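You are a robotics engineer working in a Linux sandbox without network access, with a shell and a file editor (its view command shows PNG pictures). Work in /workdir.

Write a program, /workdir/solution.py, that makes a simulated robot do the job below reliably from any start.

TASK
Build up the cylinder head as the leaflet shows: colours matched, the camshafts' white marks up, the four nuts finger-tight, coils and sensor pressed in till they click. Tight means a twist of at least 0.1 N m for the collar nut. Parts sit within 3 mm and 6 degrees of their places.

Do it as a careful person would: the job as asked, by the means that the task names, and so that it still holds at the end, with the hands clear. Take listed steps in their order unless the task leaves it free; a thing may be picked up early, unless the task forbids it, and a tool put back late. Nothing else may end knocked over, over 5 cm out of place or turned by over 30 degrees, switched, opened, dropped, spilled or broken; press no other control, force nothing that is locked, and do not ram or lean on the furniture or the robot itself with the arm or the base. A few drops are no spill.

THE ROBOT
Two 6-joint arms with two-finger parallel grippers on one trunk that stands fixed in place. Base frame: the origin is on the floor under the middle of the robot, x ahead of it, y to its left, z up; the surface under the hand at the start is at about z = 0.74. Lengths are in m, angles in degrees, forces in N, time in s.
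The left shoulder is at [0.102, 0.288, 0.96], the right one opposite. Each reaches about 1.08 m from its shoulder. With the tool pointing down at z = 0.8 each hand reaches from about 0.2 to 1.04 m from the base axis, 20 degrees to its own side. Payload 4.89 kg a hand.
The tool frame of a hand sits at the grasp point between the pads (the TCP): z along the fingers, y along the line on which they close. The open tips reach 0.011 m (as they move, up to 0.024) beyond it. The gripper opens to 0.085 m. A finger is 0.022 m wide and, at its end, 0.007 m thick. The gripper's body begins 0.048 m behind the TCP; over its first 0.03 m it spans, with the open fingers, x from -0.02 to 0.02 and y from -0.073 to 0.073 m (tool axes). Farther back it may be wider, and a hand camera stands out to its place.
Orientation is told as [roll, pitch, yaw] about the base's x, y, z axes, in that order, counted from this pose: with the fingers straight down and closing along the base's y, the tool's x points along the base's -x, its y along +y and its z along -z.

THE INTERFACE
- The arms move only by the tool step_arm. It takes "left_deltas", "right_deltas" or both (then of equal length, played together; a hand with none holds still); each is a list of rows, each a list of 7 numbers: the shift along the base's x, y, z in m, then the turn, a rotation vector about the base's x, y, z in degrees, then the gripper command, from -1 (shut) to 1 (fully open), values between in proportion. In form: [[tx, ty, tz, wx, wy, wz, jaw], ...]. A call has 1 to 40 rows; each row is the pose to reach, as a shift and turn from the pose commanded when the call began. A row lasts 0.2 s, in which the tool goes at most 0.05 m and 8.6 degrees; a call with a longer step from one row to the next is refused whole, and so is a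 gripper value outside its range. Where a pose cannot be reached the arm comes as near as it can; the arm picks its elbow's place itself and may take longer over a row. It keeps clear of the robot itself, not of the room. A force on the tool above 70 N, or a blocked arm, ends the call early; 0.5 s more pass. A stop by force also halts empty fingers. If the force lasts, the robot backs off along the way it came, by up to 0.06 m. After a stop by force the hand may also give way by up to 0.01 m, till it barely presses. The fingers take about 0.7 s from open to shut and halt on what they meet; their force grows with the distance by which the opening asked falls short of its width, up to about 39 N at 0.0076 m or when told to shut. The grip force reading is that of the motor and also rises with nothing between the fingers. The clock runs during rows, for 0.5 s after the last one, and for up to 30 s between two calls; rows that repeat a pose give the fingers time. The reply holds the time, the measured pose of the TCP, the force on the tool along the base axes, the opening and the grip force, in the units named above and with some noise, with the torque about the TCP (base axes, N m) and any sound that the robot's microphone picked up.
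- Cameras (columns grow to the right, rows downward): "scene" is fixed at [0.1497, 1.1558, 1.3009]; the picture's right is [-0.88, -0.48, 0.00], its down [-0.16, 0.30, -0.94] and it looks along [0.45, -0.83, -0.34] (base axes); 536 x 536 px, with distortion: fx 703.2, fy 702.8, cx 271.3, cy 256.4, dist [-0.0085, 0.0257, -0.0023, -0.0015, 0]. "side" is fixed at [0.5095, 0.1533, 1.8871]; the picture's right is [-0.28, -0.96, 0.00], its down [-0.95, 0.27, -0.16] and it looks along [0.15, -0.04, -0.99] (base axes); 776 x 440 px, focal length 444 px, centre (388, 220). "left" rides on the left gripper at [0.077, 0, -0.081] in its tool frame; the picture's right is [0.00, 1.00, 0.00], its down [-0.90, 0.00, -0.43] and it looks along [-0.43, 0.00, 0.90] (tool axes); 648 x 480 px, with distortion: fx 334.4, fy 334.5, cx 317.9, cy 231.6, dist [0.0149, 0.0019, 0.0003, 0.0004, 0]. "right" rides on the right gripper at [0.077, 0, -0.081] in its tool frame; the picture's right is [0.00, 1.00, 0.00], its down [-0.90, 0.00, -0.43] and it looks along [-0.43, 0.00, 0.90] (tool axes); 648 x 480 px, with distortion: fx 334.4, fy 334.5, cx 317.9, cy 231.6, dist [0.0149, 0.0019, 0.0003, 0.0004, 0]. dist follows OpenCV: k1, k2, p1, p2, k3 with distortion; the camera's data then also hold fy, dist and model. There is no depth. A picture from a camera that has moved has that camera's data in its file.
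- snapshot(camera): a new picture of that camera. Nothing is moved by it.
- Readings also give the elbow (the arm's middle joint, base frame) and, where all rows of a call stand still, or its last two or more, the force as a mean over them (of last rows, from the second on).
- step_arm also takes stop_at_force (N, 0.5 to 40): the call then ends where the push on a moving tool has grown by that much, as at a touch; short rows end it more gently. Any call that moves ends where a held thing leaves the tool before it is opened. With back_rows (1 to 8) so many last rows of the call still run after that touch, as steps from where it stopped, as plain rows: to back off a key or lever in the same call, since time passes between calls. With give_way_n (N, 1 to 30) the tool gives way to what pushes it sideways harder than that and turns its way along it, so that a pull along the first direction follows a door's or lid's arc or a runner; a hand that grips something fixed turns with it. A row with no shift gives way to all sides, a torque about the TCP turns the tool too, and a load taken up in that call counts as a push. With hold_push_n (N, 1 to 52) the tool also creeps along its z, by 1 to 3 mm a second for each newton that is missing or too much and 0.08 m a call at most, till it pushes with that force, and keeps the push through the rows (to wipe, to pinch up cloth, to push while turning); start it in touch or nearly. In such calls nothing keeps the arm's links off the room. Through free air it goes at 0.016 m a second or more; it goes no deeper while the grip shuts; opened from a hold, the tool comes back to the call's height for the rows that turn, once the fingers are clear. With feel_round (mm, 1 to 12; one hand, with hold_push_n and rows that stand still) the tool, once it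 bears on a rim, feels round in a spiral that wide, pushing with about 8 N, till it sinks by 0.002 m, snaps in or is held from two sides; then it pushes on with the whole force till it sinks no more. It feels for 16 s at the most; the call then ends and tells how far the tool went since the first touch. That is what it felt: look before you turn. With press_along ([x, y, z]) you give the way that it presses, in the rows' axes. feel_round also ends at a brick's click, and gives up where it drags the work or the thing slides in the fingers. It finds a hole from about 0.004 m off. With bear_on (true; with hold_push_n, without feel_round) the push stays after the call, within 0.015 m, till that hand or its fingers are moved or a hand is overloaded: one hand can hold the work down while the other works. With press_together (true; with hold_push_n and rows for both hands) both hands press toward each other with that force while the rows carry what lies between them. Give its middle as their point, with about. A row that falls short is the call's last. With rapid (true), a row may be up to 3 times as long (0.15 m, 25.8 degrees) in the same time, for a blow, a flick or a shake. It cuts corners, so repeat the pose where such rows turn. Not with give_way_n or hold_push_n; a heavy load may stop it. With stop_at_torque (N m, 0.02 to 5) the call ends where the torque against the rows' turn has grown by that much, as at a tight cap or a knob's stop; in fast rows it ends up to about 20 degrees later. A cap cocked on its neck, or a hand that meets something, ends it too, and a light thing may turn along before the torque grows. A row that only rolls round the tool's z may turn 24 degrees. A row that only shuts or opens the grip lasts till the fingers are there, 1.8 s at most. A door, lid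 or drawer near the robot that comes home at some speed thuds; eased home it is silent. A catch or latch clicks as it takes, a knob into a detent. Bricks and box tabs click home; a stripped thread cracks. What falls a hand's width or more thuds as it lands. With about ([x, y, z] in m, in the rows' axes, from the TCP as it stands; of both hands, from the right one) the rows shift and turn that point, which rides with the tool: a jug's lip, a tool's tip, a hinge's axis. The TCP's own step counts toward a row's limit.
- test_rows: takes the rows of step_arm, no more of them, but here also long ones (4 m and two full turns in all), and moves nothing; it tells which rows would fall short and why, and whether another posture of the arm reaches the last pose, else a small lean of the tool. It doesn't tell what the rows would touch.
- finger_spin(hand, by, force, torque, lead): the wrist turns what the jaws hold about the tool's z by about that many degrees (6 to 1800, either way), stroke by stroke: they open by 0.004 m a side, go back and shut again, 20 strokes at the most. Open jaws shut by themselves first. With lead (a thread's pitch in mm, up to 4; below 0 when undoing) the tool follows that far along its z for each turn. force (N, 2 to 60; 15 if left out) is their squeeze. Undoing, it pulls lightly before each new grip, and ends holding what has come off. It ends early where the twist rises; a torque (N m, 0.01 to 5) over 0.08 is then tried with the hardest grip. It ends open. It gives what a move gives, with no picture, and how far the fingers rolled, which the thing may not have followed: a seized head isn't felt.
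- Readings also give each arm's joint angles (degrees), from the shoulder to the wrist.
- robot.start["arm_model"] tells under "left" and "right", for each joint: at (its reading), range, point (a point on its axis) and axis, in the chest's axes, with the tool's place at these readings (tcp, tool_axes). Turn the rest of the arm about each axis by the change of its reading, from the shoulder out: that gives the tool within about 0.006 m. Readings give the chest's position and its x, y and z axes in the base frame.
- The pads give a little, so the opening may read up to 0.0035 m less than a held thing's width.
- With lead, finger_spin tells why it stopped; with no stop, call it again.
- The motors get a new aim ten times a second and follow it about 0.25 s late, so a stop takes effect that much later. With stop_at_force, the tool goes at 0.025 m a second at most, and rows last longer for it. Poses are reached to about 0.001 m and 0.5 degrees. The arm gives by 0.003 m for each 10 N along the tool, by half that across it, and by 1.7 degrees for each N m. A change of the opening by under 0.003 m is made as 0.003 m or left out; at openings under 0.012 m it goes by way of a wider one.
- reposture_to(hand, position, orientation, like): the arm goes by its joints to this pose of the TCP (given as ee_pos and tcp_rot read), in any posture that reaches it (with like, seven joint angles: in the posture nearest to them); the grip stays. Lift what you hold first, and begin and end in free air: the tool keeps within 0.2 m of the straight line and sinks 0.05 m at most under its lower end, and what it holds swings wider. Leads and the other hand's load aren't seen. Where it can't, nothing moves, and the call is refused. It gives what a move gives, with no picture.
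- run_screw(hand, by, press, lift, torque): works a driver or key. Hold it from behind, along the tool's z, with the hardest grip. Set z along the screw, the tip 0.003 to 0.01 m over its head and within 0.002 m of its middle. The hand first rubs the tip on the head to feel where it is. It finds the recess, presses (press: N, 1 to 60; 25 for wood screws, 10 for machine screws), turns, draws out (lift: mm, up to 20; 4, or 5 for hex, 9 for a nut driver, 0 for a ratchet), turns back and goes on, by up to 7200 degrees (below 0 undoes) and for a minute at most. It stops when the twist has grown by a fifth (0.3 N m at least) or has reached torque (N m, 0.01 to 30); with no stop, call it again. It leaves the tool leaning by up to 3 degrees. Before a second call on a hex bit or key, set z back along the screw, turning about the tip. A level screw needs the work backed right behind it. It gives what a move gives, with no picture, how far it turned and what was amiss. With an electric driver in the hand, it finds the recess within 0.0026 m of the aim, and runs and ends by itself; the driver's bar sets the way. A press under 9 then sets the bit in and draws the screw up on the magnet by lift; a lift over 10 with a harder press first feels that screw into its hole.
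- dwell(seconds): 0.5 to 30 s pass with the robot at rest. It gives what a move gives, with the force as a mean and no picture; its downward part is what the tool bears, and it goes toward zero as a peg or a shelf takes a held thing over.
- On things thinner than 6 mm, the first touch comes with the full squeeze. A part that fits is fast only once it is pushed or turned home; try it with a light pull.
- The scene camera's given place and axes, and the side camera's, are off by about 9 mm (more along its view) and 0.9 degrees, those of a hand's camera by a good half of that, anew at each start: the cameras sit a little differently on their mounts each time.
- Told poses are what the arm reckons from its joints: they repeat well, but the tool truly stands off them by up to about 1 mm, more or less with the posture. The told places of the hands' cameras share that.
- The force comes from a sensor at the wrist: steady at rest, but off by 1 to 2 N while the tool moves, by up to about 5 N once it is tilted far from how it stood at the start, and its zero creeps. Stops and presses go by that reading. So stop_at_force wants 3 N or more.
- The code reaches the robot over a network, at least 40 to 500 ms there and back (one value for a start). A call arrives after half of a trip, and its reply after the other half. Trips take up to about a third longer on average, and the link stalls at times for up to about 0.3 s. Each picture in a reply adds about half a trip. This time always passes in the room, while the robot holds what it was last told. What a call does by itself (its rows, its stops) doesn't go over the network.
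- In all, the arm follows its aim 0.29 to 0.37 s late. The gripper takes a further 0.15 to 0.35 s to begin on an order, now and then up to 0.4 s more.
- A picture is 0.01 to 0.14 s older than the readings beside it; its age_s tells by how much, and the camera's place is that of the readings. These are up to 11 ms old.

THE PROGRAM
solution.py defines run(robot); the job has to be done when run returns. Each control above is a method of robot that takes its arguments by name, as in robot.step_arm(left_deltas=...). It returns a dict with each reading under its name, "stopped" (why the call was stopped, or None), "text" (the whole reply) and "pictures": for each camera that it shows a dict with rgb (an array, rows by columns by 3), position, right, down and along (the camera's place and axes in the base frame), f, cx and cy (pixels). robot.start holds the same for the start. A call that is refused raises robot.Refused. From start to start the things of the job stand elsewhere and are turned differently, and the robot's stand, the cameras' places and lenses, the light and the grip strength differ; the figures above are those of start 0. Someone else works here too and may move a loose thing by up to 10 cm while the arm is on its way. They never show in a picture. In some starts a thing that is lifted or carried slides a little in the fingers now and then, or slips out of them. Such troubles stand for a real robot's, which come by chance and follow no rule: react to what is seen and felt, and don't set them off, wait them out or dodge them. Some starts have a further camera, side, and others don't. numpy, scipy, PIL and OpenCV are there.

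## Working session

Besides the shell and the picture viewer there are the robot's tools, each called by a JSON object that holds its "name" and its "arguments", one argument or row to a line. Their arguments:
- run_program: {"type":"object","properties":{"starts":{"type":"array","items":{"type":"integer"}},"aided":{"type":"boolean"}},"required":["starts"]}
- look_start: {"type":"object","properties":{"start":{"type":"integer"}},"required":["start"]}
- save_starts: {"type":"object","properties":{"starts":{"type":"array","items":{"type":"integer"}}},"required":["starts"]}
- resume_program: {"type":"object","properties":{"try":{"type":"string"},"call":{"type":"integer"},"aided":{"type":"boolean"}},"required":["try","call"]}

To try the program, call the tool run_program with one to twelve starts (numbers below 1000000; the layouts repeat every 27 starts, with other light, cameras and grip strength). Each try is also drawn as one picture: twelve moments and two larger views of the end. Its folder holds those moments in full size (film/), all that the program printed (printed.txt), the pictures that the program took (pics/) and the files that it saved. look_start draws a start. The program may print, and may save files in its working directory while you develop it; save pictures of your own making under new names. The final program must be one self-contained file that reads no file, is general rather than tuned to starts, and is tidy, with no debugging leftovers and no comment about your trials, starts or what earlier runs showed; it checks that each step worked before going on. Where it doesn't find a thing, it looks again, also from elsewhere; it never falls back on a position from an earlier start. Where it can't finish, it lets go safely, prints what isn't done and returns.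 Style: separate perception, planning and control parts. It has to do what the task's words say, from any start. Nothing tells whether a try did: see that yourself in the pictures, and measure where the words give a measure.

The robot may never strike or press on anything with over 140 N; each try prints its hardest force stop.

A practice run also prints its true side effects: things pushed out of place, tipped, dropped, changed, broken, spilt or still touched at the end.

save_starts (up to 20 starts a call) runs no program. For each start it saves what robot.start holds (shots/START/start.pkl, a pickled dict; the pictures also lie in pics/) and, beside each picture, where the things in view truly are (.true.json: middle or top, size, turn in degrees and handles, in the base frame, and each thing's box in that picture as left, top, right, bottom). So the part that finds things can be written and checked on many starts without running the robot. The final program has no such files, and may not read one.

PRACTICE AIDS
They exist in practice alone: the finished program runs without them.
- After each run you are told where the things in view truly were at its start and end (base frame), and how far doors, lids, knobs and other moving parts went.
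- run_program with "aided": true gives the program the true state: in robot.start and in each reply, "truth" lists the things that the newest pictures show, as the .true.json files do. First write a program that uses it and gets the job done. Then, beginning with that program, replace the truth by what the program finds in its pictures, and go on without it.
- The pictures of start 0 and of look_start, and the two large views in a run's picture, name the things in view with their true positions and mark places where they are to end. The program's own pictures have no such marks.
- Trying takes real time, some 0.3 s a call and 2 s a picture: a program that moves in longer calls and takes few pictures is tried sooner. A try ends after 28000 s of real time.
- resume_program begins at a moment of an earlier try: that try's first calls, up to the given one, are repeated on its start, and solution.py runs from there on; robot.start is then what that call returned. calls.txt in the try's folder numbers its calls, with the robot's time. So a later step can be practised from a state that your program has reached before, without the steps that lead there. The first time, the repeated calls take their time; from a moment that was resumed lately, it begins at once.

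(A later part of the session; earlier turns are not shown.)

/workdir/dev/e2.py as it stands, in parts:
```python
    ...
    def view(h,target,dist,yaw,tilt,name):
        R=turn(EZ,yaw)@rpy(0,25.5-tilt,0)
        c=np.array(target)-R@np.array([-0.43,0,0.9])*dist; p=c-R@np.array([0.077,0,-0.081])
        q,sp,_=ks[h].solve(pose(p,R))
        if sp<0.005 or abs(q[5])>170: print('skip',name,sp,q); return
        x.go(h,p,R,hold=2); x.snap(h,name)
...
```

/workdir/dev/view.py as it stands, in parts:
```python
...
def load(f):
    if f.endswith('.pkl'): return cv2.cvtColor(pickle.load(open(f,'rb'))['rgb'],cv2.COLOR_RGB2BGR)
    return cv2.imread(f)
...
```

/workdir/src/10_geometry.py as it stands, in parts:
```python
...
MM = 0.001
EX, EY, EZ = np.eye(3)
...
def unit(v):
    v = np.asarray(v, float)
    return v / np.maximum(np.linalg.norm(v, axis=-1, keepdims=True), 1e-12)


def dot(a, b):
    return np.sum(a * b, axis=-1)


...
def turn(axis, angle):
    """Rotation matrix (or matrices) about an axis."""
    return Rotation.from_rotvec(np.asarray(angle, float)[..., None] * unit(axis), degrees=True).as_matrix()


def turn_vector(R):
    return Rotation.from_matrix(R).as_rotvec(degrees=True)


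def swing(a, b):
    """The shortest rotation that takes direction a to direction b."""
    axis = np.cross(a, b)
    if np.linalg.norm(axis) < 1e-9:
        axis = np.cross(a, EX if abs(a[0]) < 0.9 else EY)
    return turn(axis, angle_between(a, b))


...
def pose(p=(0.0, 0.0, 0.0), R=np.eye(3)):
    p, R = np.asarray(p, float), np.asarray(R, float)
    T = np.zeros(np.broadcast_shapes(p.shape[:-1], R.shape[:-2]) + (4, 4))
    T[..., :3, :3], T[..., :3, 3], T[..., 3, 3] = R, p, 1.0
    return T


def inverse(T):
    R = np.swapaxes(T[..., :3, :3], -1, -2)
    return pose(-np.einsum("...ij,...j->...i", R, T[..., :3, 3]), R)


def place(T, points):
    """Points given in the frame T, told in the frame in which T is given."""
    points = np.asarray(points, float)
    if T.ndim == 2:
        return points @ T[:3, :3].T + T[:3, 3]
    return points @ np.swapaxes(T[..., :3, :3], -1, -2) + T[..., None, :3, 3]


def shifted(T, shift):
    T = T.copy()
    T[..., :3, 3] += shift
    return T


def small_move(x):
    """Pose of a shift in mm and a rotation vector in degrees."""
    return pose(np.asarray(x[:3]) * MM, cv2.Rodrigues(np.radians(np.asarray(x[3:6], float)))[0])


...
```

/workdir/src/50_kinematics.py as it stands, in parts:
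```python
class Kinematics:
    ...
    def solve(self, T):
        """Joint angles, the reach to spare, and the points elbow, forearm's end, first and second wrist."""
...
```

```bash
cd /workdir; cat > dev/t_mount.py <<'E'
exec(open('src/10_geometry.py').read())
import pickle,glob
np.set_printoptions(precision=2,suppress=True,linewidth=200)
for side in ('left','right'):
  M0=None
  for f in sorted(glob.glob(f'runs/004_start0/*.pkl')):
    p=pickle.load(open(f,'rb'))
    if p['cam']!=side: continue
    T=pose(p['p'],p['R'])
    C=pose(p['position'],np.array([p['right'],p['down'],p['along']]).T)
    M=inverse(T)@C
    if M0 is None: M0=M
    if '_1' in f or 'g_' in f or 'f_' in f: print(f[16:],M[:3,3]*1000,turn_vector(M[:3,:3]@M0[:3,:3].T),p['age_s'])
E
python3 dev/t_mount.py
```

```text
c_1.pkl [ 77.41  -0.19 -81.67] [-0.1   0.15 -0.04] 0.05
g_0.pkl [ 76.89  -0.2  -82.03] [-0.06  0.11  0.04] 0.05
g_1.pkl [ 76.89  -0.3  -82.03] [-0.06  0.11  0.05] 0.046
g_2.pkl [ 76.89  -0.3  -82.03] [-0.06  0.11  0.05] 0.03
g_3.pkl [ 76.89  -0.2  -82.03] [-0.06  0.11  0.05] 0.034
g_4.pkl [ 76.89  -0.2  -82.03] [-0.06  0.11  0.05] 0.03
h_left_1.pkl [ 77.02   0.52 -81.73] [-0.02  0.03 -0.  ] 0.041
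h_left_10.pkl [ 76.74   0.36 -81.67] [ 0.02 -0.06 -0.04] 0.028
h_left_11.pkl [ 76.27   0.02 -81.67] [ 0.08  0.06 -0.04] 0.046
h_left_12.pkl [ 76.82  -0.32 -81.67] [0.16 0.08 0.02] 0.031
h_left_13.pkl [ 76.49   0.45 -81.51] [ 0.04  0.   -0.07] 0.049
f_0.pkl [ 76.14  -0.34 -82.07] [-0.  0. -0.] 0.038
f_1.pkl [ 77.1   -0.59 -82.1 ] [0.21 0.08 0.06] 0.034
f_2.pkl [ 77.    -0.59 -82.  ] [0.21 0.07 0.06] 0.038
f_3.pkl [ 77.1   -0.59 -82.  ] [0.21 0.07 0.06] 0.033
f_4.pkl [ 76.    -0.25 -82.3 ] [0.03 0.03 0.05] 0.028
h_right_1.pkl [ 75.96  -0.29 -81.46] [ 0.05 -0.02  0.03] 0.026
h_right_10.pkl [ 76.38   0.55 -81.9 ] [0.03 0.07 0.07] 0.04
h_right_11.pkl [ 76.66   0.91 -82.  ] [ 0.04  0.1  -0.  ] 0.041
h_right_12.pkl [ 77.21   0.65 -82.03] [ 0.05  0.16 -0.01] 0.025
h_right_13.pkl [ 76.03   0.3  -81.77] [-0.    0.11  0.14] 0.034
p_1.pkl [ 76.59  -1.05 -81.94] [0.12 0.03 0.04] 0.035
```

```bash
cd /workdir; cat > src/15_solids.py <<'E'
class Solid:
    """A box or an upright cylinder in a frame of its own, with half sizes."""

    def __init__(self, frame, half, is_round):
        self.frame, self.half, self.is_round = frame, np.asarray(half, float), is_round
        self.radius = np.linalg.norm(self.half[1:] if is_round else self.half)

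    def moved(self, T):
        return Solid(T @ self.frame, self.half, self.is_round)

    def local(self, points):
        return (points - self.frame[:3, 3]) @ self.frame[:3, :3]

    def distance(self, points):
        """Signed distance of points from the surface."""
        q = np.abs(self.local(points))
        if self.is_round:
            q = np.stack([np.hypot(q[..., 0], q[..., 1]), q[..., 2]], -1) - self.half[1:]
        else:
            q = q - self.half
        return np.linalg.norm(np.maximum(q, 0.0), axis=-1) + np.minimum(q.max(-1), 0.0)

    def entry(self, eye, rays, grow=0.0):
        """How far along each ray from the eye the solid begins; infinite where it is missed."""
        o, half = self.local(eye), np.maximum(self.half + grow, 1e-6)
        d = rays @ self.frame[:3, :3]
        d = np.where(np.abs(d) < 1e-12, 1e-12, d)
        near, far = (-np.sign(d) * half - o) / d, (np.sign(d) * half - o) / d
        if self.is_round:
            a, b = dot(d[..., :2], d[..., :2]), d[..., :2] @ o[:2]
            square = b * b - a * (o[:2] @ o[:2] - half[0] ** 2)
            root = np.sqrt(np.maximum(square, 0.0))
            near = np.where(square > 0, np.maximum(near[..., 2], (-b - root) / a), np.inf)
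            far = np.minimum(far[..., 2], (-b + root) / a)
        else:
            near, far = near.max(-1), far.min(-1)
        return np.where((near < far) & (far > 0), near, np.inf)

    def skin(self, step):
        """Points spread over the surface."""
        def marks(half):
            return np.linspace(-half, half, int(np.ceil(2 * half / step)) + 1)
        if self.is_round:
            around = np.linspace(0, 2 * np.pi, max(8, int(2 * np.pi * self.half[0] / step)), endpoint=False)
            points = [(self.half[0] * np.cos(a), self.half[0] * np.sin(a), z) for a in around for z in marks(self.half[2])]
            points += [(0, 0, -self.half[2]), (0, 0, self.half[2])]
        else:
            points = np.stack(np.meshgrid(*map(marks, self.half)), -1).reshape(-1, 3)
            points = points[(np.abs(points) > self.half - 1e-9).any(1)]
        return place(self.frame, points)


def box(x, y, z):
    """A box between limits in mm."""
    limits = np.array([x, y, z], float) * MM
    return Solid(pose(limits.mean(1)), np.abs(limits[:, 1] - limits[:, 0]) / 2, False)


def bar(a, b, half_x, half_y=None):
    """A cylinder, or with two half widths a box, from point a to point b, in mm."""
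    a, b = np.array(a, float) * MM, np.array(b, float) * MM
    half = [half_x * MM, (half_y or half_x) * MM, np.linalg.norm(b - a) / 2]
    return Solid(pose((a + b) / 2, swing(EZ, unit(b - a))), half, half_y is None)


def rod(radius, z0, z1, x=0.0, y=0.0):
    """An upright cylinder, in mm."""
    return bar((x, y, z0), (x, y, z1), radius)


def moved(solids, T):
    return [solid.moved(T) for solid in solids]


def hidden(eye, points, solids, grow=0.0):
    """Which points the solids hide from the eye."""
    rays = points - eye
    result = np.zeros(points.shape[:-1], bool)
    for solid in solids:
        result |= solid.entry(eye, rays, grow) < 1.0
    return result


E
cat > src/30_vision.py <<'E'
# ======================================================================================
# PERCEPTION: pictures, and fitting the parts' outlines to them
# ======================================================================================

class View:
    """A picture with its camera model. The camera's frame has x right, y down and z ahead."""

    def __init__(self, picture, frame=None, gains=(1.0, 1.0, 1.0), screens=()):
        self.told = camera_frame(picture)
        self.frame = self.told if frame is None else frame
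        self.focal = np.array([picture["f"], picture.get("fy", picture["f"])], float)
        self.centre = np.array([picture["cx"], picture["cy"]], float)
        self.dist = np.array(picture.get("dist", np.zeros(5)), float)
        self.raw = picture["rgb"]
        self.size = np.array(self.raw.shape[1::-1])
        self.screens = list(screens)
        self.balance(gains)

    def balance(self, gains):
        self.rgb = cv2.GaussianBlur(self.raw.astype(np.float32), (0, 0), 0.6) * np.float32(gains)

    @property
    def eye(self):
        return self.frame[:3, 3]

    def project(self, points, frame=None):
        frame = self.frame if frame is None else frame
        local = (points - frame[:3, 3]) @ frame[:3, :3]
        depth = np.maximum(local[..., 2], 1e-4)
        x, y = np.clip(local[..., 0] / depth, -2, 2), np.clip(local[..., 1] / depth, -2, 2)
        k1, k2, p1, p2, k3 = self.dist
        r2 = x * x + y * y
        radial = 1 + r2 * (k1 + r2 * (k2 + r2 * k3))
        bent = np.stack([x * radial + 2 * p1 * x * y + p2 * (r2 + 2 * x * x),
                         y * radial + p1 * (r2 + 2 * y * y) + 2 * p2 * x * y], -1)
        return bent * self.focal + self.centre

    def rays(self, pixels):
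        pixels = np.asarray(pixels, float)
        matrix = np.array([[self.focal[0], 0, self.centre[0]], [0, self.focal[1], self.centre[1]], [0, 0, 1]])
        flat = cv2.undistortPoints(pixels.reshape(-1, 1, 2), matrix, self.dist).reshape(pixels.shape)
        return unit(np.concatenate([flat, np.ones(flat.shape[:-1] + (1,))], -1) @ self.frame[:3, :3].T)

    def on_level(self, pixels, z):
        """Where the pixels' rays meet the level z."""
        rays = self.rays(pixels)
        return self.eye + rays * ((z - self.eye[2]) / np.minimum(rays[..., 2:], -1e-3))

    def shows(self, points, others=(), border=4):
        """Which points lie in the picture and are not behind the fingers or the other solids."""
        pixels = self.project(points)
        inside = ((pixels > border) & (pixels < self.size - 1 - border)).all(-1)
        return (inside & ((points - self.eye) @ self.frame[:3, 2] > 0.02)
                & ~hidden(self.eye, points, self.screens, 1.0 * MM) & ~hidden(self.eye, points, others))

    def sample(self, pixels, image=None):
        image = self.rgb if image is None else image
        flat = np.asarray(pixels, np.float32).reshape(-1, 2)
        padded = np.pad(flat, ((0, -len(flat) % 256 + 256), (0, 0))).reshape(-1, 256, 2)
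        values = cv2.remap(image, padded, None, cv2.INTER_LINEAR, borderMode=cv2.BORDER_REPLICATE)
        return values.reshape((-1,) + image.shape[2:])[:len(flat)].reshape(pixels.shape[:-1] + image.shape[2:])


def camera_frame(picture):
    axes = np.array([picture["right"], picture["down"], picture["along"]], float).T
    return pose(picture["position"], Rotation.from_matrix(axes).as_matrix())


def outline_points(outlines, eye):
    """Points, tangents, outward directions and cues of a model's outlines, as seen from the eye."""
    pieces = [outline.seen_from(eye) for outline in outlines]
    cues = [np.tile(outline.cue, (len(piece[0]), 1)) for outline, piece in zip(outlines, pieces)]
    return [np.concatenate(column) for column in zip(*pieces)] + [np.concatenate(cues)]


def find_edges(view, points, tangents, outwards, cues, reach):
    """Searches across an outline for the edge it makes in the picture.

    A cue is the colour direction in which the inside of the outline exceeds the outside, or zero
    for an edge of any kind. Gives the edge pixels, the outline's normals and the edges' contrast.
    """
    pixels = view.project(points)
    along = unit(view.project(points + 1e-4 * tangents) - pixels)
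    normals = np.stack([-along[:, 1], along[:, 0]], -1)
    normals *= np.where(dot(normals, view.project(points + 1e-4 * outwards) - pixels) < 0, -1.0, 1.0)[:, None]
    steps = np.arange(-np.ceil(2 * reach) - 3, np.ceil(2 * reach) + 4) / 2
    lines = pixels[:, None] + steps[:, None] * normals[:, None]
    colours = sum(view.sample(lines + side * along[:, None]) for side in (-1.2, 0.0, 1.2)) / 3
    colours = np.sqrt(np.maximum(colours, 0.0) + 10.0)
    drop, steps = colours[:, :-4] - colours[:, 4:], steps[2:-2]
    contrast = np.where(cues.any(1)[:, None], dot(drop, cues[:, None]), np.linalg.norm(drop, axis=-1))
    left, middle, right = contrast[:, :-2], contrast[:, 1:-1], contrast[:, 2:]
    peaks = np.where((middle >= left) & (middle > right), np.maximum(middle, 0.0), 0.0)
    best = np.argmax(np.sqrt(peaks) * np.exp(-0.5 * (steps[1:-1] / max(reach, 1.0)) ** 2), axis=1)
    left, middle, right, peak = (values[np.arange(len(points)), best] for values in (left, middle, right, peaks))
    offset = steps[1:-1][best] + 0.25 * np.clip((right - left) / np.maximum(2 * middle - left - right, 1e-6), -1, 1)
    return pixels + offset[:, None] * normals, normals, peak


class Match:
    """The edges that one view shows of a model at about the pose T."""

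    def __init__(self, view, model, T, reach, others=()):
        eye = place(inverse(T), view.eye)
        points, tangents, outwards, cues = outline_points(model.outlines, eye)
        self.offered = len(points)
        seen = view.shows(place(T, points), others) & ~hidden(eye, points, model.solids, -0.3 * MM)
        self.view, self.points, R = view, points[seen], T[:3, :3]
        self.edges, self.normals, contrast = find_edges(
            view, place(T, self.points), tangents[seen] @ R.T, outwards[seen] @ R.T, cues[seen], reach)
        self.weights = np.clip((contrast - 0.15) / 0.6, 0.0, 1.0)

    def errors(self, T, frame=None):
        return dot(self.view.project(place(T, self.points), frame) - self.edges, self.normals)

    def agreement(self, T, frame=None, within=0.8):
        return np.sum(self.weights * (np.abs(self.errors(T, frame)) < within))


def robust_solve(errors_of, weights, spread, x, scale, rounds=3):
    """Gauss-Newton steps on pixel errors with outliers; spread is each unknown's prior about zero."""
    prior = np.diag(1.0 / np.asarray(spread, float) ** 2)
    for _ in range(rounds):
        errors = errors_of(x)
        slopes = np.stack([errors_of(x + 0.01 * e) - errors for e in np.eye(len(x))], -1) / 0.01
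        trust = weights / (1 + (errors / scale) ** 2) ** 2 / max(scale, 0.7) ** 2
        normal = slopes.T @ (slopes * trust[:, None]) + prior
        x = x - np.linalg.solve(normal, slopes.T @ (trust * errors) + prior @ x)
    return x, np.sqrt(np.diag(np.linalg.inv(normal)))


class Fit:
    """A model's pose, fitted to views. pose_of gives the pose for a vector of unknowns in mm and degrees."""

    def __init__(self, views, model, pose_of, spread, reaches=(5, 3, 2), others=()):
        self.x = np.zeros(len(spread))
        for reach in reaches:
            matches = [Match(view, model, pose_of(self.x), reach, others) for view in views]

            def errors_of(x):
                T = pose_of(x)
                return np.concatenate([match.errors(T) for match in matches])

            weights = np.concatenate([match.weights for match in matches])
            self.x, self.doubt = robust_solve(errors_of, weights, spread, self.x, 0.45 * reach)
        self.pose = pose_of(self.x)
        self.seen = len(weights) / sum(match.offered for match in matches)
        self.support = sum(match.agreement(self.pose) for match in matches)
        self.quality = self.support / max(len(weights), 10)


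E
cat > src/17_outlines.py <<'E'
# Cues: the colour direction in which the inside of an outline differs from what lies outside.
ANY = np.zeros(3)
LIGHT = unit([1, 1, 1])
DARK = -LIGHT
RED = unit([2, -1, -1])
BLUE = unit([-1.2, -0.3, 1.5])
GREEN = unit([-1.2, 1.7, -0.5])
YELLOW = unit([1.1, 0.5, -1.4])


class Ring:
    """A circle about an upright axis, in mm; with facing it shows only from that side."""

    def __init__(self, radius, z, cue=ANY, x=0.0, y=0.0, count=24, facing=0):
        angles = np.linspace(0, 2 * np.pi, count, endpoint=False)
        self.outwards = np.stack([np.cos(angles), np.sin(angles), 0 * angles], -1)
        self.points = (np.array([x, y, z]) + radius * self.outwards) * MM
        self.cue, self.facing = cue, facing

    def seen_from(self, eye):
        keep = self.facing * unit(eye - self.points)[:, 2] > (0.2 if self.facing else -1)
        return self.points[keep], np.cross(EZ, self.outwards[keep]), self.outwards[keep]


class Hoop(Ring):
    """The near half of a circle on a cylinder's side; its inside is the side away from outward (+1 or -1 in z)."""

    def __init__(self, radius, z, outward, cue=ANY, count=24):
        super().__init__(radius, z, cue, count=count)
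        self.outward = outward * EZ

    def seen_from(self, eye):
        keep = dot(unit(eye - self.points), self.outwards) > 0.2
        return self.points[keep], np.cross(EZ, self.outwards[keep]), np.tile(self.outward, (keep.sum(), 1))


class Flanks:
    """The two silhouette lines of an upright cylinder, in mm."""

    def __init__(self, radius, z0, z1, cue=ANY, step=2.0):
        self.radius, self.cue = radius * MM, cue
        self.levels = np.linspace(z0, z1, max(2, int(abs(z1 - z0) / step) + 1)) * MM

    def seen_from(self, eye):
        distance = np.hypot(eye[0], eye[1])
        if distance < 1.5 * self.radius:
            return np.zeros((3, 0, 3))
        angles = np.arctan2(eye[1], eye[0]) + np.array([-1, 1]) * np.arccos(self.radius / distance)
        outwards = np.repeat(np.stack([np.cos(angles), np.sin(angles), 0 * angles], -1), len(self.levels), 0)
        points = self.radius * outwards + np.outer(np.tile(self.levels, 2), EZ)
        return points, np.tile(EZ, (len(points), 1)), outwards


class Line:
    """A straight edge between two points, in mm."""

    def __init__(self, a, b, outward, cue=ANY, step=3.0):
        a, b = np.array(a, float), np.array(b, float)
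        count = max(2, int(np.linalg.norm(b - a) / step))
        self.points = (a + np.outer((np.arange(count) + 0.5) / count, b - a)) * MM
        self.tangents, self.outwards, self.cue = np.tile(unit(b - a), (count, 1)), np.tile(unit(outward), (count, 1)), cue

    def seen_from(self, eye):
        return self.points, self.tangents, self.outwards


def rectangle(x, y, z, cue=ANY, step=3.0):
    """The four edges of a level rectangle, in mm."""
    return ([Line((x[0], side, z), (x[1], side, z), way * EY, cue, step) for side, way in zip(y, (-1, 1))]
            + [Line((side, y[0], z), (side, y[1], z), way * EX, cue, min(step, 2.0)) for side, way in zip(x, (-1, 1))])


class Model:
    """A thing's shape in its own frame: solids that fill it and outlines that show in pictures."""

    def __init__(self, solids, outlines):
        self.solids, self.outlines = solids, outlines


E
cat > dev/common.py <<'E'
import pickle,glob,sys,os,time,json
exec(''.join(open(f).read() for f in sorted(glob.glob('/workdir/src/*.py'))))
np.set_printoptions(precision=2,suppress=True,linewidth=200)
def sheet(ims,cols,out):
    h=max(i.shape[0] for i in ims); w=max(i.shape[1] for i in ims)
    ims=[cv2.copyMakeBorder(np.ascontiguousarray(i),0,h-i.shape[0],0,w-i.shape[1],cv2.BORDER_CONSTANT) for i in ims]
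    while len(ims)%cols: ims.append(np.zeros_like(ims[0]))
    cv2.imwrite(out,np.vstack([np.hstack(ims[i:i+cols]) for i in range(0,len(ims),cols)])[...,::-1])
def ortho(view,T,xr,yr,res=0.25,grid=10,gain=1.0):
    xs=np.arange(xr[0],xr[1]+1e-6,res); ys=np.arange(yr[1],yr[0]-1e-6,-res)
    P=np.stack(list(np.meshgrid(xs,ys))+[np.zeros((len(ys),len(xs)))],-1)*MM
    px=view.project(place(T,P)).astype(np.float32)
    im=np.clip(cv2.remap(view.raw,px,None,cv2.INTER_CUBIC)*gain,0,255).astype(np.uint8)
    if grid:
        o=im.copy()
        for x in np.arange(np.ceil(xr[0]/grid)*grid,xr[1],grid):
            u=int(round((x-xr[0])/res)); cv2.line(o,(u,0),(u,im.shape[0]),(255,255,0),1); cv2.putText(im,f'{x:.0f}',(u+2,10),0,0.35,(0,255,255))
        for y in np.arange(np.ceil(yr[0]/grid)*grid,yr[1],grid):
            v=int(round((yr[1]-y)/res)); cv2.line(o,(0,v),(im.shape[1],v),(255,255,0),1); cv2.putText(im,f'{y:.0f}',(2,v-2),0,0.35,(0,255,255))
        im=cv2.addWeighted(im,0.7,o,0.3,0)
    return im
def overlay(view,items,sc=3,pad=15,crop=True,others=(),gain=1.0):
    im=cv2.resize(np.clip(view.raw*gain,0,255).astype(np.uint8),None,fx=sc,fy=sc,interpolation=cv2.INTER_CUBIC); allp=[]
    for model,T in items:
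        m=Match(view,model,T,2,others); px=view.project(place(T,m.points)); e=m.errors(T); allp.append(px)
        for p,ee,w in zip(px,e,m.weights):
            cv2.circle(im,tuple(np.round(((p+0.5)*sc-0.5)*16).astype(int)),16,(0,255,0) if abs(ee)<0.8 and w>0.3 else (255,0,255),-1,cv2.LINE_AA,4)
    if crop and len(np.vstack(allp)):
        a=np.vstack(allp); lo=np.maximum(a.min(0)-pad,0).astype(int)*sc; hi=(a.max(0)+pad).astype(int)*sc
        im=im[lo[1]:hi[1],lo[0]:hi[0]]
    return im
E
cat > dev/m_head0.py <<'E'
exec(open('dev/common.py').read())
vs=[View(pickle.load(open(f'runs/004_start0/h_left_{i}.pkl','rb'))) for i in (0,9)]
for z in (0.80,0.81):
    print([v.on_level(np.array(p),z) for v,p in zip(vs,[[330,215],[330,215]])])
T=pose([0.785,0.022,0.805],turn(EZ,-90))
sheet([ortho(v,T,(-100,100),(-80,80),0.27) for v in vs],2,'pics/b.png')
E
python3 dev/m_head0.py
```

```text
[array([0.77, 0.02, 0.8 ]), array([0.77, 0.02, 0.8 ])]
[array([0.77, 0.02, 0.81]), array([0.77, 0.02, 0.81])]
```

View /workdir/pics/b.png

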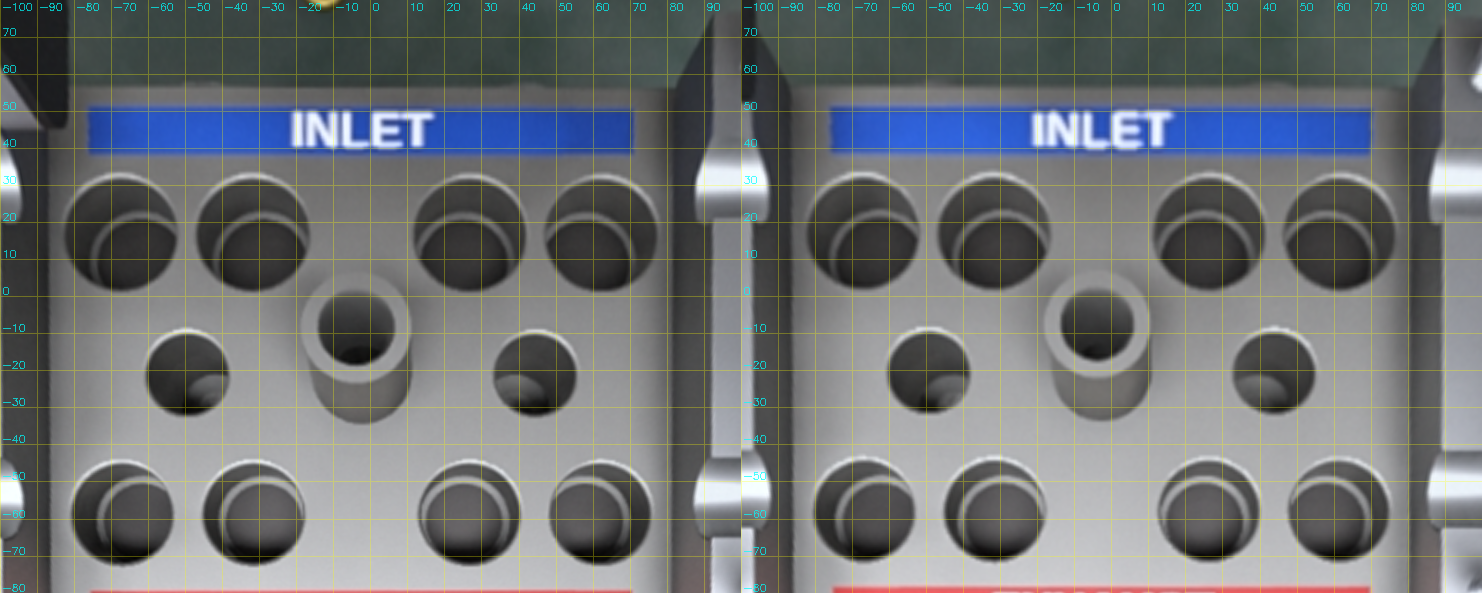

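```bash
cd /workdir; cat > dev/m_head1.py <<'E'
exec(open('dev/common.py').read())
from scipy.optimize import least_squares
names='x1 x2 yb rb rr xw rw lx ly0 ly1'.split()
d0=np.array([28,62,36,14.5,13,45,10.7,70,56,68.5])
def model(d):
    x1,x2,yb,rb,rr,xw,rw,lx,ly0,ly1=d
    o=[Ring(r,0,DARK,x,y) for x in(-x2,-x1,x1,x2) for y,r in((yb,rb),(-yb,rr))]+[Ring(rw,0,DARK,x,0) for x in(-xw,xw)]
    o+=rectangle((-lx,lx),(ly0,ly1),0,BLUE,140/40.5)+rectangle((-lx,lx),(-ly1,-ly0),0,RED,140/40.5)
    return Model([box((80,102),(-75,75),(0,28)),box((-102,-80),(-75,75),(0,28)),rod(14,0,26)]+[rod(5,28,62,x,y) for x in(-90,90) for y in(-62,62)],o)
fs=sorted(glob.glob('runs/004_start0/h_*.pkl')); ps=[pickle.load(open(f,'rb')) for f in fs]
MOUNT=pose([0.0768,0,-0.0818],np.array([[0,1,0],[-0.9025,0,-0.4307],[-0.4307,0,0.9025]]).T)
fing=[box((-12,12),(s*42,s*60),(-60,12)) for s in(-1,1)]
for mode in('cam','tcp'):
    told=[camera_frame(p) if mode=='cam' else pose(p['p'],p['R'])@MOUNT for p in ps]
    vs=[View(p,screens=moved(fing,pose(p['p'],p['R']))) for p in ps]
    side=[0 if p['cam']=='left' else 1 for p in ps]
    # per-view PnP from label blobs
    H0=pose([0.764,0.024,0.815],turn(EZ,-90.2)); d=d0.copy()
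    rel=[]
    for v,t in zip(vs,told):
        v.frame=t; best=None
        for dx in(-6,0,6):
          for dy in(-6,0,6):
            f=Fit([v],model(d),lambda x:shifted(H0,[dx*MM,dy*MM,0])@small_move(x),[10,10,10,2,2,2],(8,6,4,2,2))
            if best is None or f.support>best.support: best=f
        rel.append(inverse(t)@best.pose)
    def corr(x): return [small_move(x[:6]),small_move(x[6:12])]
    def head(x): return shifted(H0,x[12:15]*MM)@pose(R=turn(EZ,x[15]))
    for v in vs: v.frame=np.eye(4)
    ms=[Match(View(p),model(d),camera_frame(p)@r,2,moved(fing,pose(p['p'],p['R']))) for p,r in zip(ps,rel)]
    base=outline_points(model(d).outlines,EZ)[0]
    idx=[np.array([np.argmin(np.linalg.norm(base-q,axis=1)) for q in m.points]) for m in ms]
    nb=len(base)
    def pts(d):
        dd=np.zeros((nb,3))
        for k in range(len(d)):
            e=d0.copy(); e[k]+=0.01; dd+=(outline_points(model(e).outlines,EZ)[0]-base)*100*(d[k]-d0[k])
        return base+dd
    Jp=np.array([pts(d0+e)-base for e in np.eye(len(d0))])
    N=len(ps)
    def res(x,parts=False):
        P=base+np.tensordot(x[16:26],Jp,1); C=corr(x); H=head(x); r=[]
        for i,m in enumerate(ms):
            F=told[i]@C[side[i]]@small_move(x[26+6*i:32+6*i])
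            r.append(np.sqrt(m.weights)*dot(m.view.project(place(H,P[idx[i]]),F)-m.edges,m.normals))
        if parts: return r
        return np.concatenate(r+[(x[26:].reshape(-1,6)/np.array([.5,.5,.5,.1,.1,.1])).ravel()*0.4])
    s=least_squares(res,np.zeros(26+6*N),loss='soft_l1',f_scale=0.4,max_nfev=25); x=s.x
    print(mode,'corr',x[:6],x[6:12],'head',head(x)[:3,3]*1000,x[15]-90.2)
    print(dict(zip(names,np.round(d0+x[16:26],2).tolist())))
    print('view dev std',x[26:].reshape(-1,6).std(0),'px',np.median(np.abs(np.concatenate(res(x,True)))))
    dv=[]
    for i in range(N):
        F0=told[i]@corr(x)[side[i]]; F=F0@small_move(x[26+6*i:32+6*i]); D=F0@inverse(F)
        dv.append(np.r_[(place(D,head(x)[:3,3])-head(x)[:3,3])*1000,turn_vector(D[:3,:3])])
    print('head dev std',np.std(dv,0),'left mean',np.mean(dv[:13],0),'right',np.mean(dv[13:],0))
    if mode=='cam':
        pickle.dump(dict(corr=corr(x),H=head(x),frames={f:told[i]@corr(x)[side[i]]@small_move(x[26+6*i:32+6*i]) for i,f in enumerate(fs)}),open('dev/cal0.pkl','wb'))
        for f,q in list(zip(fs,dv))[:13]: print(f[16:],q)
E
time python3 dev/m_head1.py
```

```text
cam corr [ 2.3   3.56  8.11  0.56 -0.17 -0.17] [-0.39  1.88  2.64 -0.25  0.07 -0.15] head [765.    25.67 806.97] -89.87476454338545
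{'x1': 27.83, 'x2': 61.61, 'yb': 35.74, 'rb': 14.35, 'rr': 12.97, 'xw': 44.74, 'rw': 10.4, 'lx': 69.71, 'ly0': 55.88, 'ly1': 67.71}
view dev std [0.44 0.44 0.33 0.18 0.14 0.09] px 0.25131114156471046
head dev std [0.34 0.48 0.2  0.11 0.14 0.02] left mean [ 0.81  0.51  0.04  0.06 -0.23 -0.  ] right [ 0.32 -0.33  0.03  0.   -0.11 -0.  ]
h_left_0.pkl [ 0.87  0.19  0.07  0.   -0.39  0.01]
h_left_1.pkl [ 0.94  0.43  0.32  0.02 -0.1  -0.01]
h_left_10.pkl [ 1.08  0.37  0.09 -0.02 -0.45 -0.01]
h_left_11.pkl [ 1.04  0.33  0.15 -0.13 -0.22  0.01]
h_left_12.pkl [ 1.37  0.68  0.03 -0.06 -0.12  0.04]
h_left_13.pkl [ 0.93  0.23  0.42 -0.04 -0.32 -0.02]
h_left_3.pkl [ 0.57  0.39 -0.05  0.13 -0.41  0.02]
h_left_4.pkl [ 0.52  0.91  0.23  0.28 -0.12 -0.04]
h_left_5.pkl [ 0.61  0.45  0.17  0.21 -0.14 -0.03]
h_left_6.pkl [ 0.52  0.76 -0.44  0.11 -0.06 -0.  ]
h_left_7.pkl [ 0.72  0.79 -0.06  0.05 -0.18  0.03]
h_left_8.pkl [ 0.43  0.83 -0.22  0.16 -0.24  0.01]
h_left_9.pkl [ 0.91  0.29 -0.15  0.04 -0.27 -0.01]
tcp corr [ 2.63  2.98  8.86  0.57 -0.2  -0.09] [-0.3   1.68  3.27 -0.22  0.04 -0.09] head [764.69  25.5  806.49] -90.00341122408217
{'x1': 27.78, 'x2': 61.51, 'yb': 35.68, 'rb': 14.32, 'rr': 12.95, 'xw': 44.67, 'rw': 10.39, 'lx': 69.6, 'ly0': 55.79, 'ly1': 67.61}
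view dev std [0.46 0.5  0.35 0.15 0.13 0.07] px 0.2503198802528078
head dev std [0.74 0.26 0.22 0.1  0.14 0.04] left mean [ 1.09  0.05  0.03  0.01 -0.19 -0.  ] right [-0.35 -0.04 -0.1  -0.01 -0.03  0.01]
real	0m28.286s
user	0m35.838s
sys	0m0.485s
```

```bash
cd /workdir; cat > dev/m_head2.py <<'E'
exec(open('dev/common.py').read())
names='rb rr rw lx ly0 ly1 lz'.split()
d0=np.array([14.45,13.05,10.45,70,56.2,68,0.])
def model(d):
    rb,rr,rw,lx,ly0,ly1,lz=d
    o=[Ring(r,0,DARK,x,y) for x in(-62,-28,28,62) for y,r in((36,rb),(-36,rr))]+[Ring(rw,0,DARK,x,0) for x in(-45,45)]
    o+=rectangle((-lx,lx),(ly0,ly1),lz,BLUE,140/40.5)+rectangle((-lx,lx),(-ly1,-ly0),lz,RED,140/40.5)
    return Model([box((80,102),(-75,75),(0,28)),box((-102,-80),(-75,75),(0,28)),rod(14,0,26)]+[rod(5,28,62,x,y) for x in(-90,90) for y in(-62,62)],o)
c=pickle.load(open('dev/cal0.pkl','rb'))
fs=sorted(glob.glob('runs/004_start0/h_*.pkl')); ps=[pickle.load(open(f,'rb')) for f in fs]
MOUNT=pose([0.0768,0,-0.0818],np.array([[0,1,0],[-0.9025,0,-0.4307],[-0.4307,0,0.9025]]).T)
fing=[box((-12,12),(s*42,s*60),(-60,12)) for s in(-1,1)]
base=outline_points(model(d0).outlines,EZ)[0]
Jp=np.array([(outline_points(model(d0+0.001*e).outlines,EZ)[0]-base)*1000 for e in np.eye(len(d0))])
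ms=[];Ts=[]
for f,p in zip(fs,ps):
    v=View(p,c['frames'][f],screens=moved(fing,pose(p['p'],p['R'])))
    ft=Fit([v],model(d0),lambda x:c['H']@small_move(x),[10,10,10,2,2,2],(3,2,2))
    ms.append(Match(v,model(d0),ft.pose,2))
idx=[np.array([np.argmin(np.linalg.norm(base-q,axis=1)) for q in m.points]) for m in ms]
side=[0 if p['cam']=='left' else 1 for p in ps]; N=len(ps); H0=c['H']
W=np.concatenate([m.weights for m in ms])
for mode in('tcp','cam'):
  for dev in (1e-3,1):
    told=[camera_frame(p) if mode=='cam' else pose(p['p'],p['R'])@MOUNT for p in ps]
    def head(x,s): return shifted(H0,x[12+4*s:15+4*s]*MM)@pose(R=turn(EZ,x[15+4*s]))
    def frame(x,i):
        F=told[i]@small_move(x[6*side[i]:6*side[i]+6]); D=small_move(x[27+6*i:33+6*i])
        return H0@D@inverse(H0)@F
    def res(x):
        P=base+np.tensordot(x[20:27],Jp,1); H=[head(x,0),head(x,1)]
        return np.concatenate([dot(m.view.project(place(H[side[i]],P[idx[i]]),frame(x,i))-m.edges,m.normals) for i,m in enumerate(ms)])
    sp=np.r_[[10,10,10,1,1,1]*2,[10,10,10,2]*2,[2]*7,np.tile([.4,.4,.4,.08,.08,.08],N)*dev]
    x=np.zeros(len(sp))
    for sc,r in((20,2),(3,1),(0.9,2)): x,sd=robust_solve(res,W,sp,x,sc,r)
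    print(mode,dev,'corr',x[:6],x[6:12],'head',head(x,0)[:3,3]*1000,head(x,1)[:3,3]*1000,x[15],x[19])
    print('  ',dict(zip(names,np.round(d0+x[20:27],2).tolist())),'px',np.median(np.abs(res(x))),'dev',x[27:].reshape(-1,6).std(0), 'sd',sd[:6])
pickle.dump(dict(corr={'left':small_move(x[:6]),'right':small_move(x[6:12])},H={'left':head(x,0),'right':head(x,1)},frames={f:frame(x,i) for i,f in enumerate(fs)}),open('dev/cal1.pkl','wb'))
E
time python3 dev/m_head2.py
```

```text
tcp 0.001 corr [ 3.02  2.79  7.19  0.41 -0.27  0.07] [-0.6   0.54  2.55 -0.42  0.11 -0.25] head [765.72  25.69 806.56] [764.22  25.51 805.24] -0.3015026741650116 0.0523902801787799
   {'rb': 14.44, 'rr': 13.04, 'rw': 10.46, 'lx': 69.84, 'ly0': 56.06, 'ly1': 67.93, 'lz': 1.01} px 0.26239161676018813 dev [0. 0. 0. 0. 0. 0.] sd [0.17 0.11 0.08 0.03 0.05 0.09]
tcp 1 corr [ 2.74  2.83  7.26  0.43 -0.19 -0.11] [-0.43  0.68  2.36 -0.4   0.07 -0.12] head [765.69  25.64 806.49] [764.23  25.55 805.44] -0.10691518180561617 -0.07677570076988169
   {'rb': 14.43, 'rr': 13.04, 'rw': 10.47, 'lx': 69.83, 'ly0': 56.06, 'ly1': 67.91, 'lz': 1.03} px 0.21373947241848346 dev [0.11 0.11 0.15 0.02 0.02 0.02] sd [0.39 0.33 0.53 0.04 0.1  0.17]
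cam 0.001 corr [ 2.62  2.97  7.3   0.41 -0.17 -0.28] [-0.4   0.9   2.18 -0.41  0.04 -0.17] head [765.8   26.29 806.4 ] [765.29  25.44 805.9 ] 0.11189163141539521 0.01641752328459361
   {'rb': 14.45, 'rr': 13.04, 'rw': 10.48, 'lx': 69.85, 'ly0': 56.09, 'ly1': 67.96, 'lz': 0.95} px 0.2513211164247159 dev [0. 0. 0. 0. 0. 0.] sd [0.17 0.11 0.08 0.03 0.05 0.09]
cam 1 corr [ 2.65  3.01  7.3   0.42 -0.19 -0.17] [-0.5   0.98  2.16 -0.4   0.06 -0.11] head [765.77  26.31 806.4 ] [765.28  25.41 805.96] -0.0030694837618003663 -0.038435638921389806
   {'rb': 14.44, 'rr': 13.03, 'rw': 10.47, 'lx': 69.83, 'ly0': 56.06, 'ly1': 67.92, 'lz': 1.03} px 0.2136898429174079 dev [0.09 0.12 0.16 0.02 0.01 0.02] sd [0.39 0.33 0.53 0.04 0.1  0.17]
real	0m9.744s
user	0m11.887s
sys	0m0.184s
```

```bash
cd /workdir; cat >> dev/common.py <<'E'
def fit_dims(views,builder,dims,pose_of,spread,dspread=3.0,reaches=(5,4,3,2,2),others=(),fixed=()):
    names=[k for k in dims if k not in fixed]; dims=dict(dims); x=np.zeros(len(spread)); n=len(x); tot=np.zeros(len(names))
    for reach in reaches:
        M=builder(**dims); T=pose_of(x); data=[]
        for v in views:
            eye=place(inverse(T),v.eye); P=outline_points(M.outlines,eye)[0]
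            m=Match(v,M,T,reach,others)
            if not len(m.points): continue
            idx=np.array([np.argmin(np.linalg.norm(P-q,axis=1)) for q in m.points]); J=[]
            for k in names:
                for eps in(1e-4,-1e-4):
                    Q=outline_points(builder(**{**dims,k:dims[k]+eps}).outlines,eye)[0]
                    if len(Q)==len(P): break
                J.append((Q-P)[idx]/eps if len(Q)==len(P) else 0*P[idx])
            data.append((m,np.array(J)))
        def res(y):
            T=pose_of(y[:n])
            return np.concatenate([dot(m.view.project(place(T,m.points+np.tensordot(y[n:],J,1)))-m.edges,m.normals) for m,J in data])
        y,sd=robust_solve(res,np.concatenate([m.weights for m,J in data]),np.r_[spread,[dspread]*len(names)],np.r_[x,np.zeros(len(names))],0.45*reach)
        x=y[:n]
        for k,dv in zip(names,y[n:]): dims[k]+=dv
    print({k:round(float(v),2) for k,v in dims.items()},'x',x,'px',np.median(np.abs(res(y))).round(2))
    return dims,pose_of(x)
def load0(pattern,run='runs/004_start0'):
    c=pickle.load(open('dev/cal1.pkl','rb')); out=[]
    fing=[box((-12,12),(s*42,s*60),(-60,12)) for s in(-1,1)]
    for f in sorted(glob.glob(f'{run}/{pattern}.pkl')):
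        p=pickle.load(open(f,'rb')); F=c['frames'].get(f,camera_frame(p)@c['corr'][p['cam']])
        if f in c['frames']: F=c['H']['left']@inverse(c['H'][p['cam']])@F
        out.append(View(p,F,screens=moved(fing,pose(p['p'],p['R'])))); out[-1].pic=p
    return out,shifted(c['H']['left'],[0,0,0.0005])
def sweep(views,T,xr,yr,zs):
    o=[]
    for z in zs:
        ims=[]
        for v in views:
            g=cv2.cvtColor(ortho(v,T@pose([0,0,z*MM]),xr,yr,0.5,0),cv2.COLOR_RGB2GRAY).astype(np.float32)
            g=np.log(g+10); m=np.hypot(cv2.Sobel(g,-1,1,0),cv2.Sobel(g,-1,0,1)); ims.append(np.minimum(m,0.8))
        o.append(np.mean(np.mean(ims,0)**3))
    return zs[int(np.argmax(o))],np.array(o)
E
cat > dev/m_head3.py <<'E'
exec(open('dev/common.py').read())
vs,H=load0('h_*')
zs=np.arange(10,75,1.0)
zw=sweep(vs,H,(70,110),(-25,25),zs)[0]; zb=sweep(vs,H,(-16,16),(-16,16),zs)[0]; zst=sweep(vs,H,(80,100),(52,72),zs[30:])[0]
print(zw,zb,zst)
def avg(T,xr,yr,res=0.25,vs=vs,grid=10):
    ims=[]
    for v in vs:
        g=cv2.cvtColor(ortho(v,T,xr,yr,res,0),cv2.COLOR_RGB2GRAY).astype(np.float32)
        g=np.log(g+10); ims.append(np.minimum(np.hypot(cv2.Sobel(g,-1,1,0),cv2.Sobel(g,-1,0,1)),0.5))
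    m=np.clip(np.mean(ims,0)**2*1800,0,255).astype(np.uint8)
    class V: raw=np.zeros((2,2,3),np.uint8); project=staticmethod(lambda p:np.zeros(p.shape[:-1]+(2,)))
    return cv2.add(np.dstack([m]*3),ortho(V,T,xr,yr,res,grid))
side=lambda x:H@pose([x*MM,0,0],np.array([[0,1,0],[0,0,1],[1,0,0]]).T)
front=lambda y:H@pose([0,y*MM,0],np.array([[1,0,0],[0,0,1],[0,-1,0]]).T)
sheet([avg(H@pose([0,0,zw*MM]),(-110,110),(-85,85),0.3),avg(H@pose([0,0,-15*MM]),(-110,110),(-85,85),0.3),avg(side(82),(-100,100),(-70,70),0.3),avg(H@pose([0,0,-63*MM]),(-135,135),(-90,90),0.37)],2,'pics/b.png')
E
time python3 dev/m_head3.py
```

```text
23.0 28.0 40.0
real	0m4.876s
user	0m4.731s
sys	0m0.727s
```

View /workdir/pics/b.png

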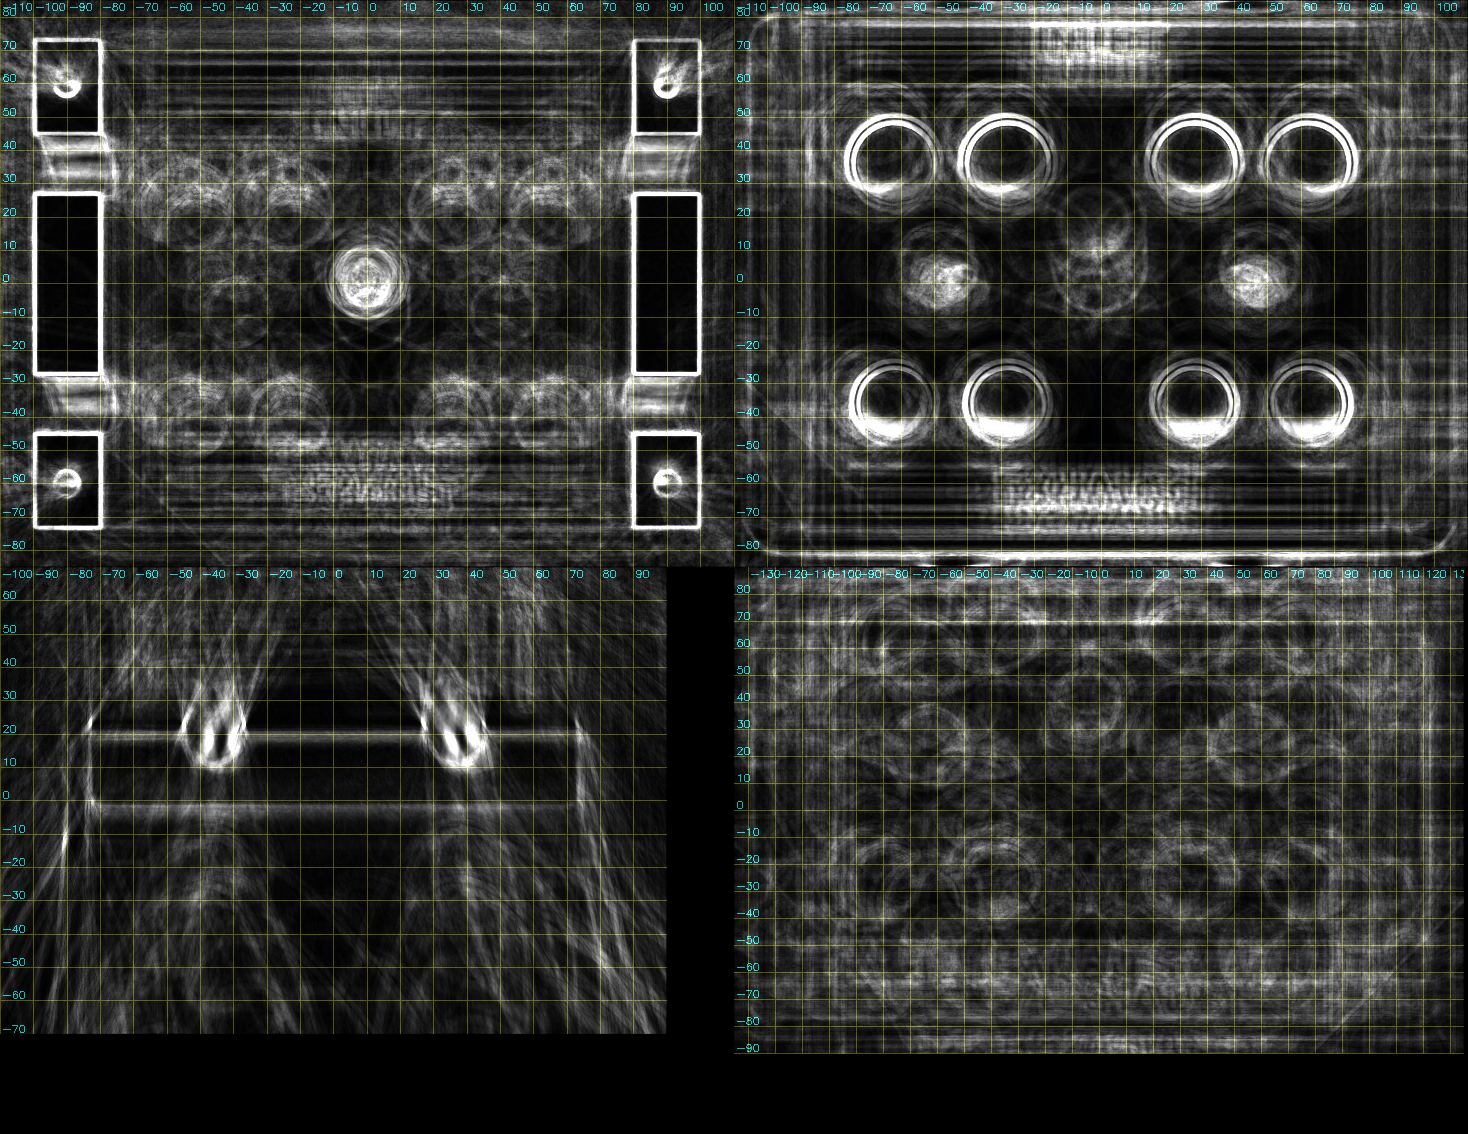

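```bash
cd /workdir; cat > dev/m_parts0.py <<'E'
exec(open('dev/common.py').read())
vs,H=load0('h_*')
def b(zw,x0,x1,yw,s0,s1,zb,R,r,zs,rs,sx,sy):
    o=[]
    for sg in(-1,1):
        xr=sorted((sg*x0,sg*x1))
        for yr in((-yw,-s1),(-s0,s0),(s1,yw)): o+=rectangle(xr,yr,zw,ANY,2.9)
    o+=[Ring(R,zb),Ring(r,zb,DARK),Flanks(R,3,22)]+[Ring(rs,zs,ANY,i*sx,j*sy,12) for i in(-1,1) for j in(-1,1)]
    return Model([box((x0,x1),(-yw,yw),(0,zw)),box((-x1,-x0),(-yw,yw),(0,zw)),rod(R,0,zb)]+[rod(4,zw,zs-1,x,y) for x in(-90,90) for y in(-60,60)],o)
for zs in (52,55,58,61): fit_dims(vs,b,dict(zw=23,x0=80,x1=100,yw=73,s0=27,s1=45,zb=28,R=12,r=8,zs=zs,rs=3.3,sx=90,sy=60),lambda x:H,[1],reaches=(3,2,2))
pv,_=load0('p_[0-5]'); cv,_=load0('c_*'); bv,_=load0('p_[6-9]')
ims=[ortho(pv[0],pose([0.65,-0.3,0.751],turn(EZ,0)),(-65,85),(-70,100),0.25,gain=1.4),ortho(pv[2],pose([0.65,-0.3,0.751],turn(EZ,0)),(-65,85),(-70,100),0.25,gain=1.4)]
sheet(ims,2,'pics/a.png')
T=pose([0.783,0.305,0.771],turn(EZ,-89))
sheet([ortho(cv[0],T,(-130,130),(-45,110),0.22),ortho(cv[5],T,(-130,130),(-45,45),0.22)],1,'pics/b.png')
E
time python3 dev/m_parts0.py
```

```text
{'zw': 22.69, 'x0': 80.14, 'x1': 99.83, 'yw': 73.18, 's0': 27.05, 's1': 45.01, 'zb': 28.26, 'R': 12.19, 'r': 8.06, 'zs': 52.12, 'rs': 3.03, 'sx': 90.0, 'sy': 60.02} x [0.] px 0.25
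{'zw': 22.69, 'x0': 80.14, 'x1': 99.83, 'yw': 73.18, 's0': 27.05, 's1': 45.01, 'zb': 28.26, 'R': 12.19, 'r': 8.06, 'zs': 54.58, 'rs': 3.26, 'sx': 89.72, 'sy': 59.93} x [0.] px 0.28
{'zw': 22.69, 'x0': 80.14, 'x1': 99.83, 'yw': 73.18, 's0': 27.05, 's1': 45.01, 'zb': 28.26, 'R': 12.19, 'r': 8.06, 'zs': 57.65, 'rs': 3.44, 'sx': 89.99, 'sy': 59.82} x [0.] px 0.28
{'zw': 22.69, 'x0': 80.14, 'x1': 99.83, 'yw': 73.18, 's0': 27.05, 's1': 45.01, 'zb': 28.26, 'R': 12.19, 'r': 8.06, 'zs': 60.97, 'rs': 3.25, 'sx': 89.96, 'sy': 59.91} x [0.] px 0.28
real	0m10.205s
user	0m10.083s
sys	0m0.328s
```

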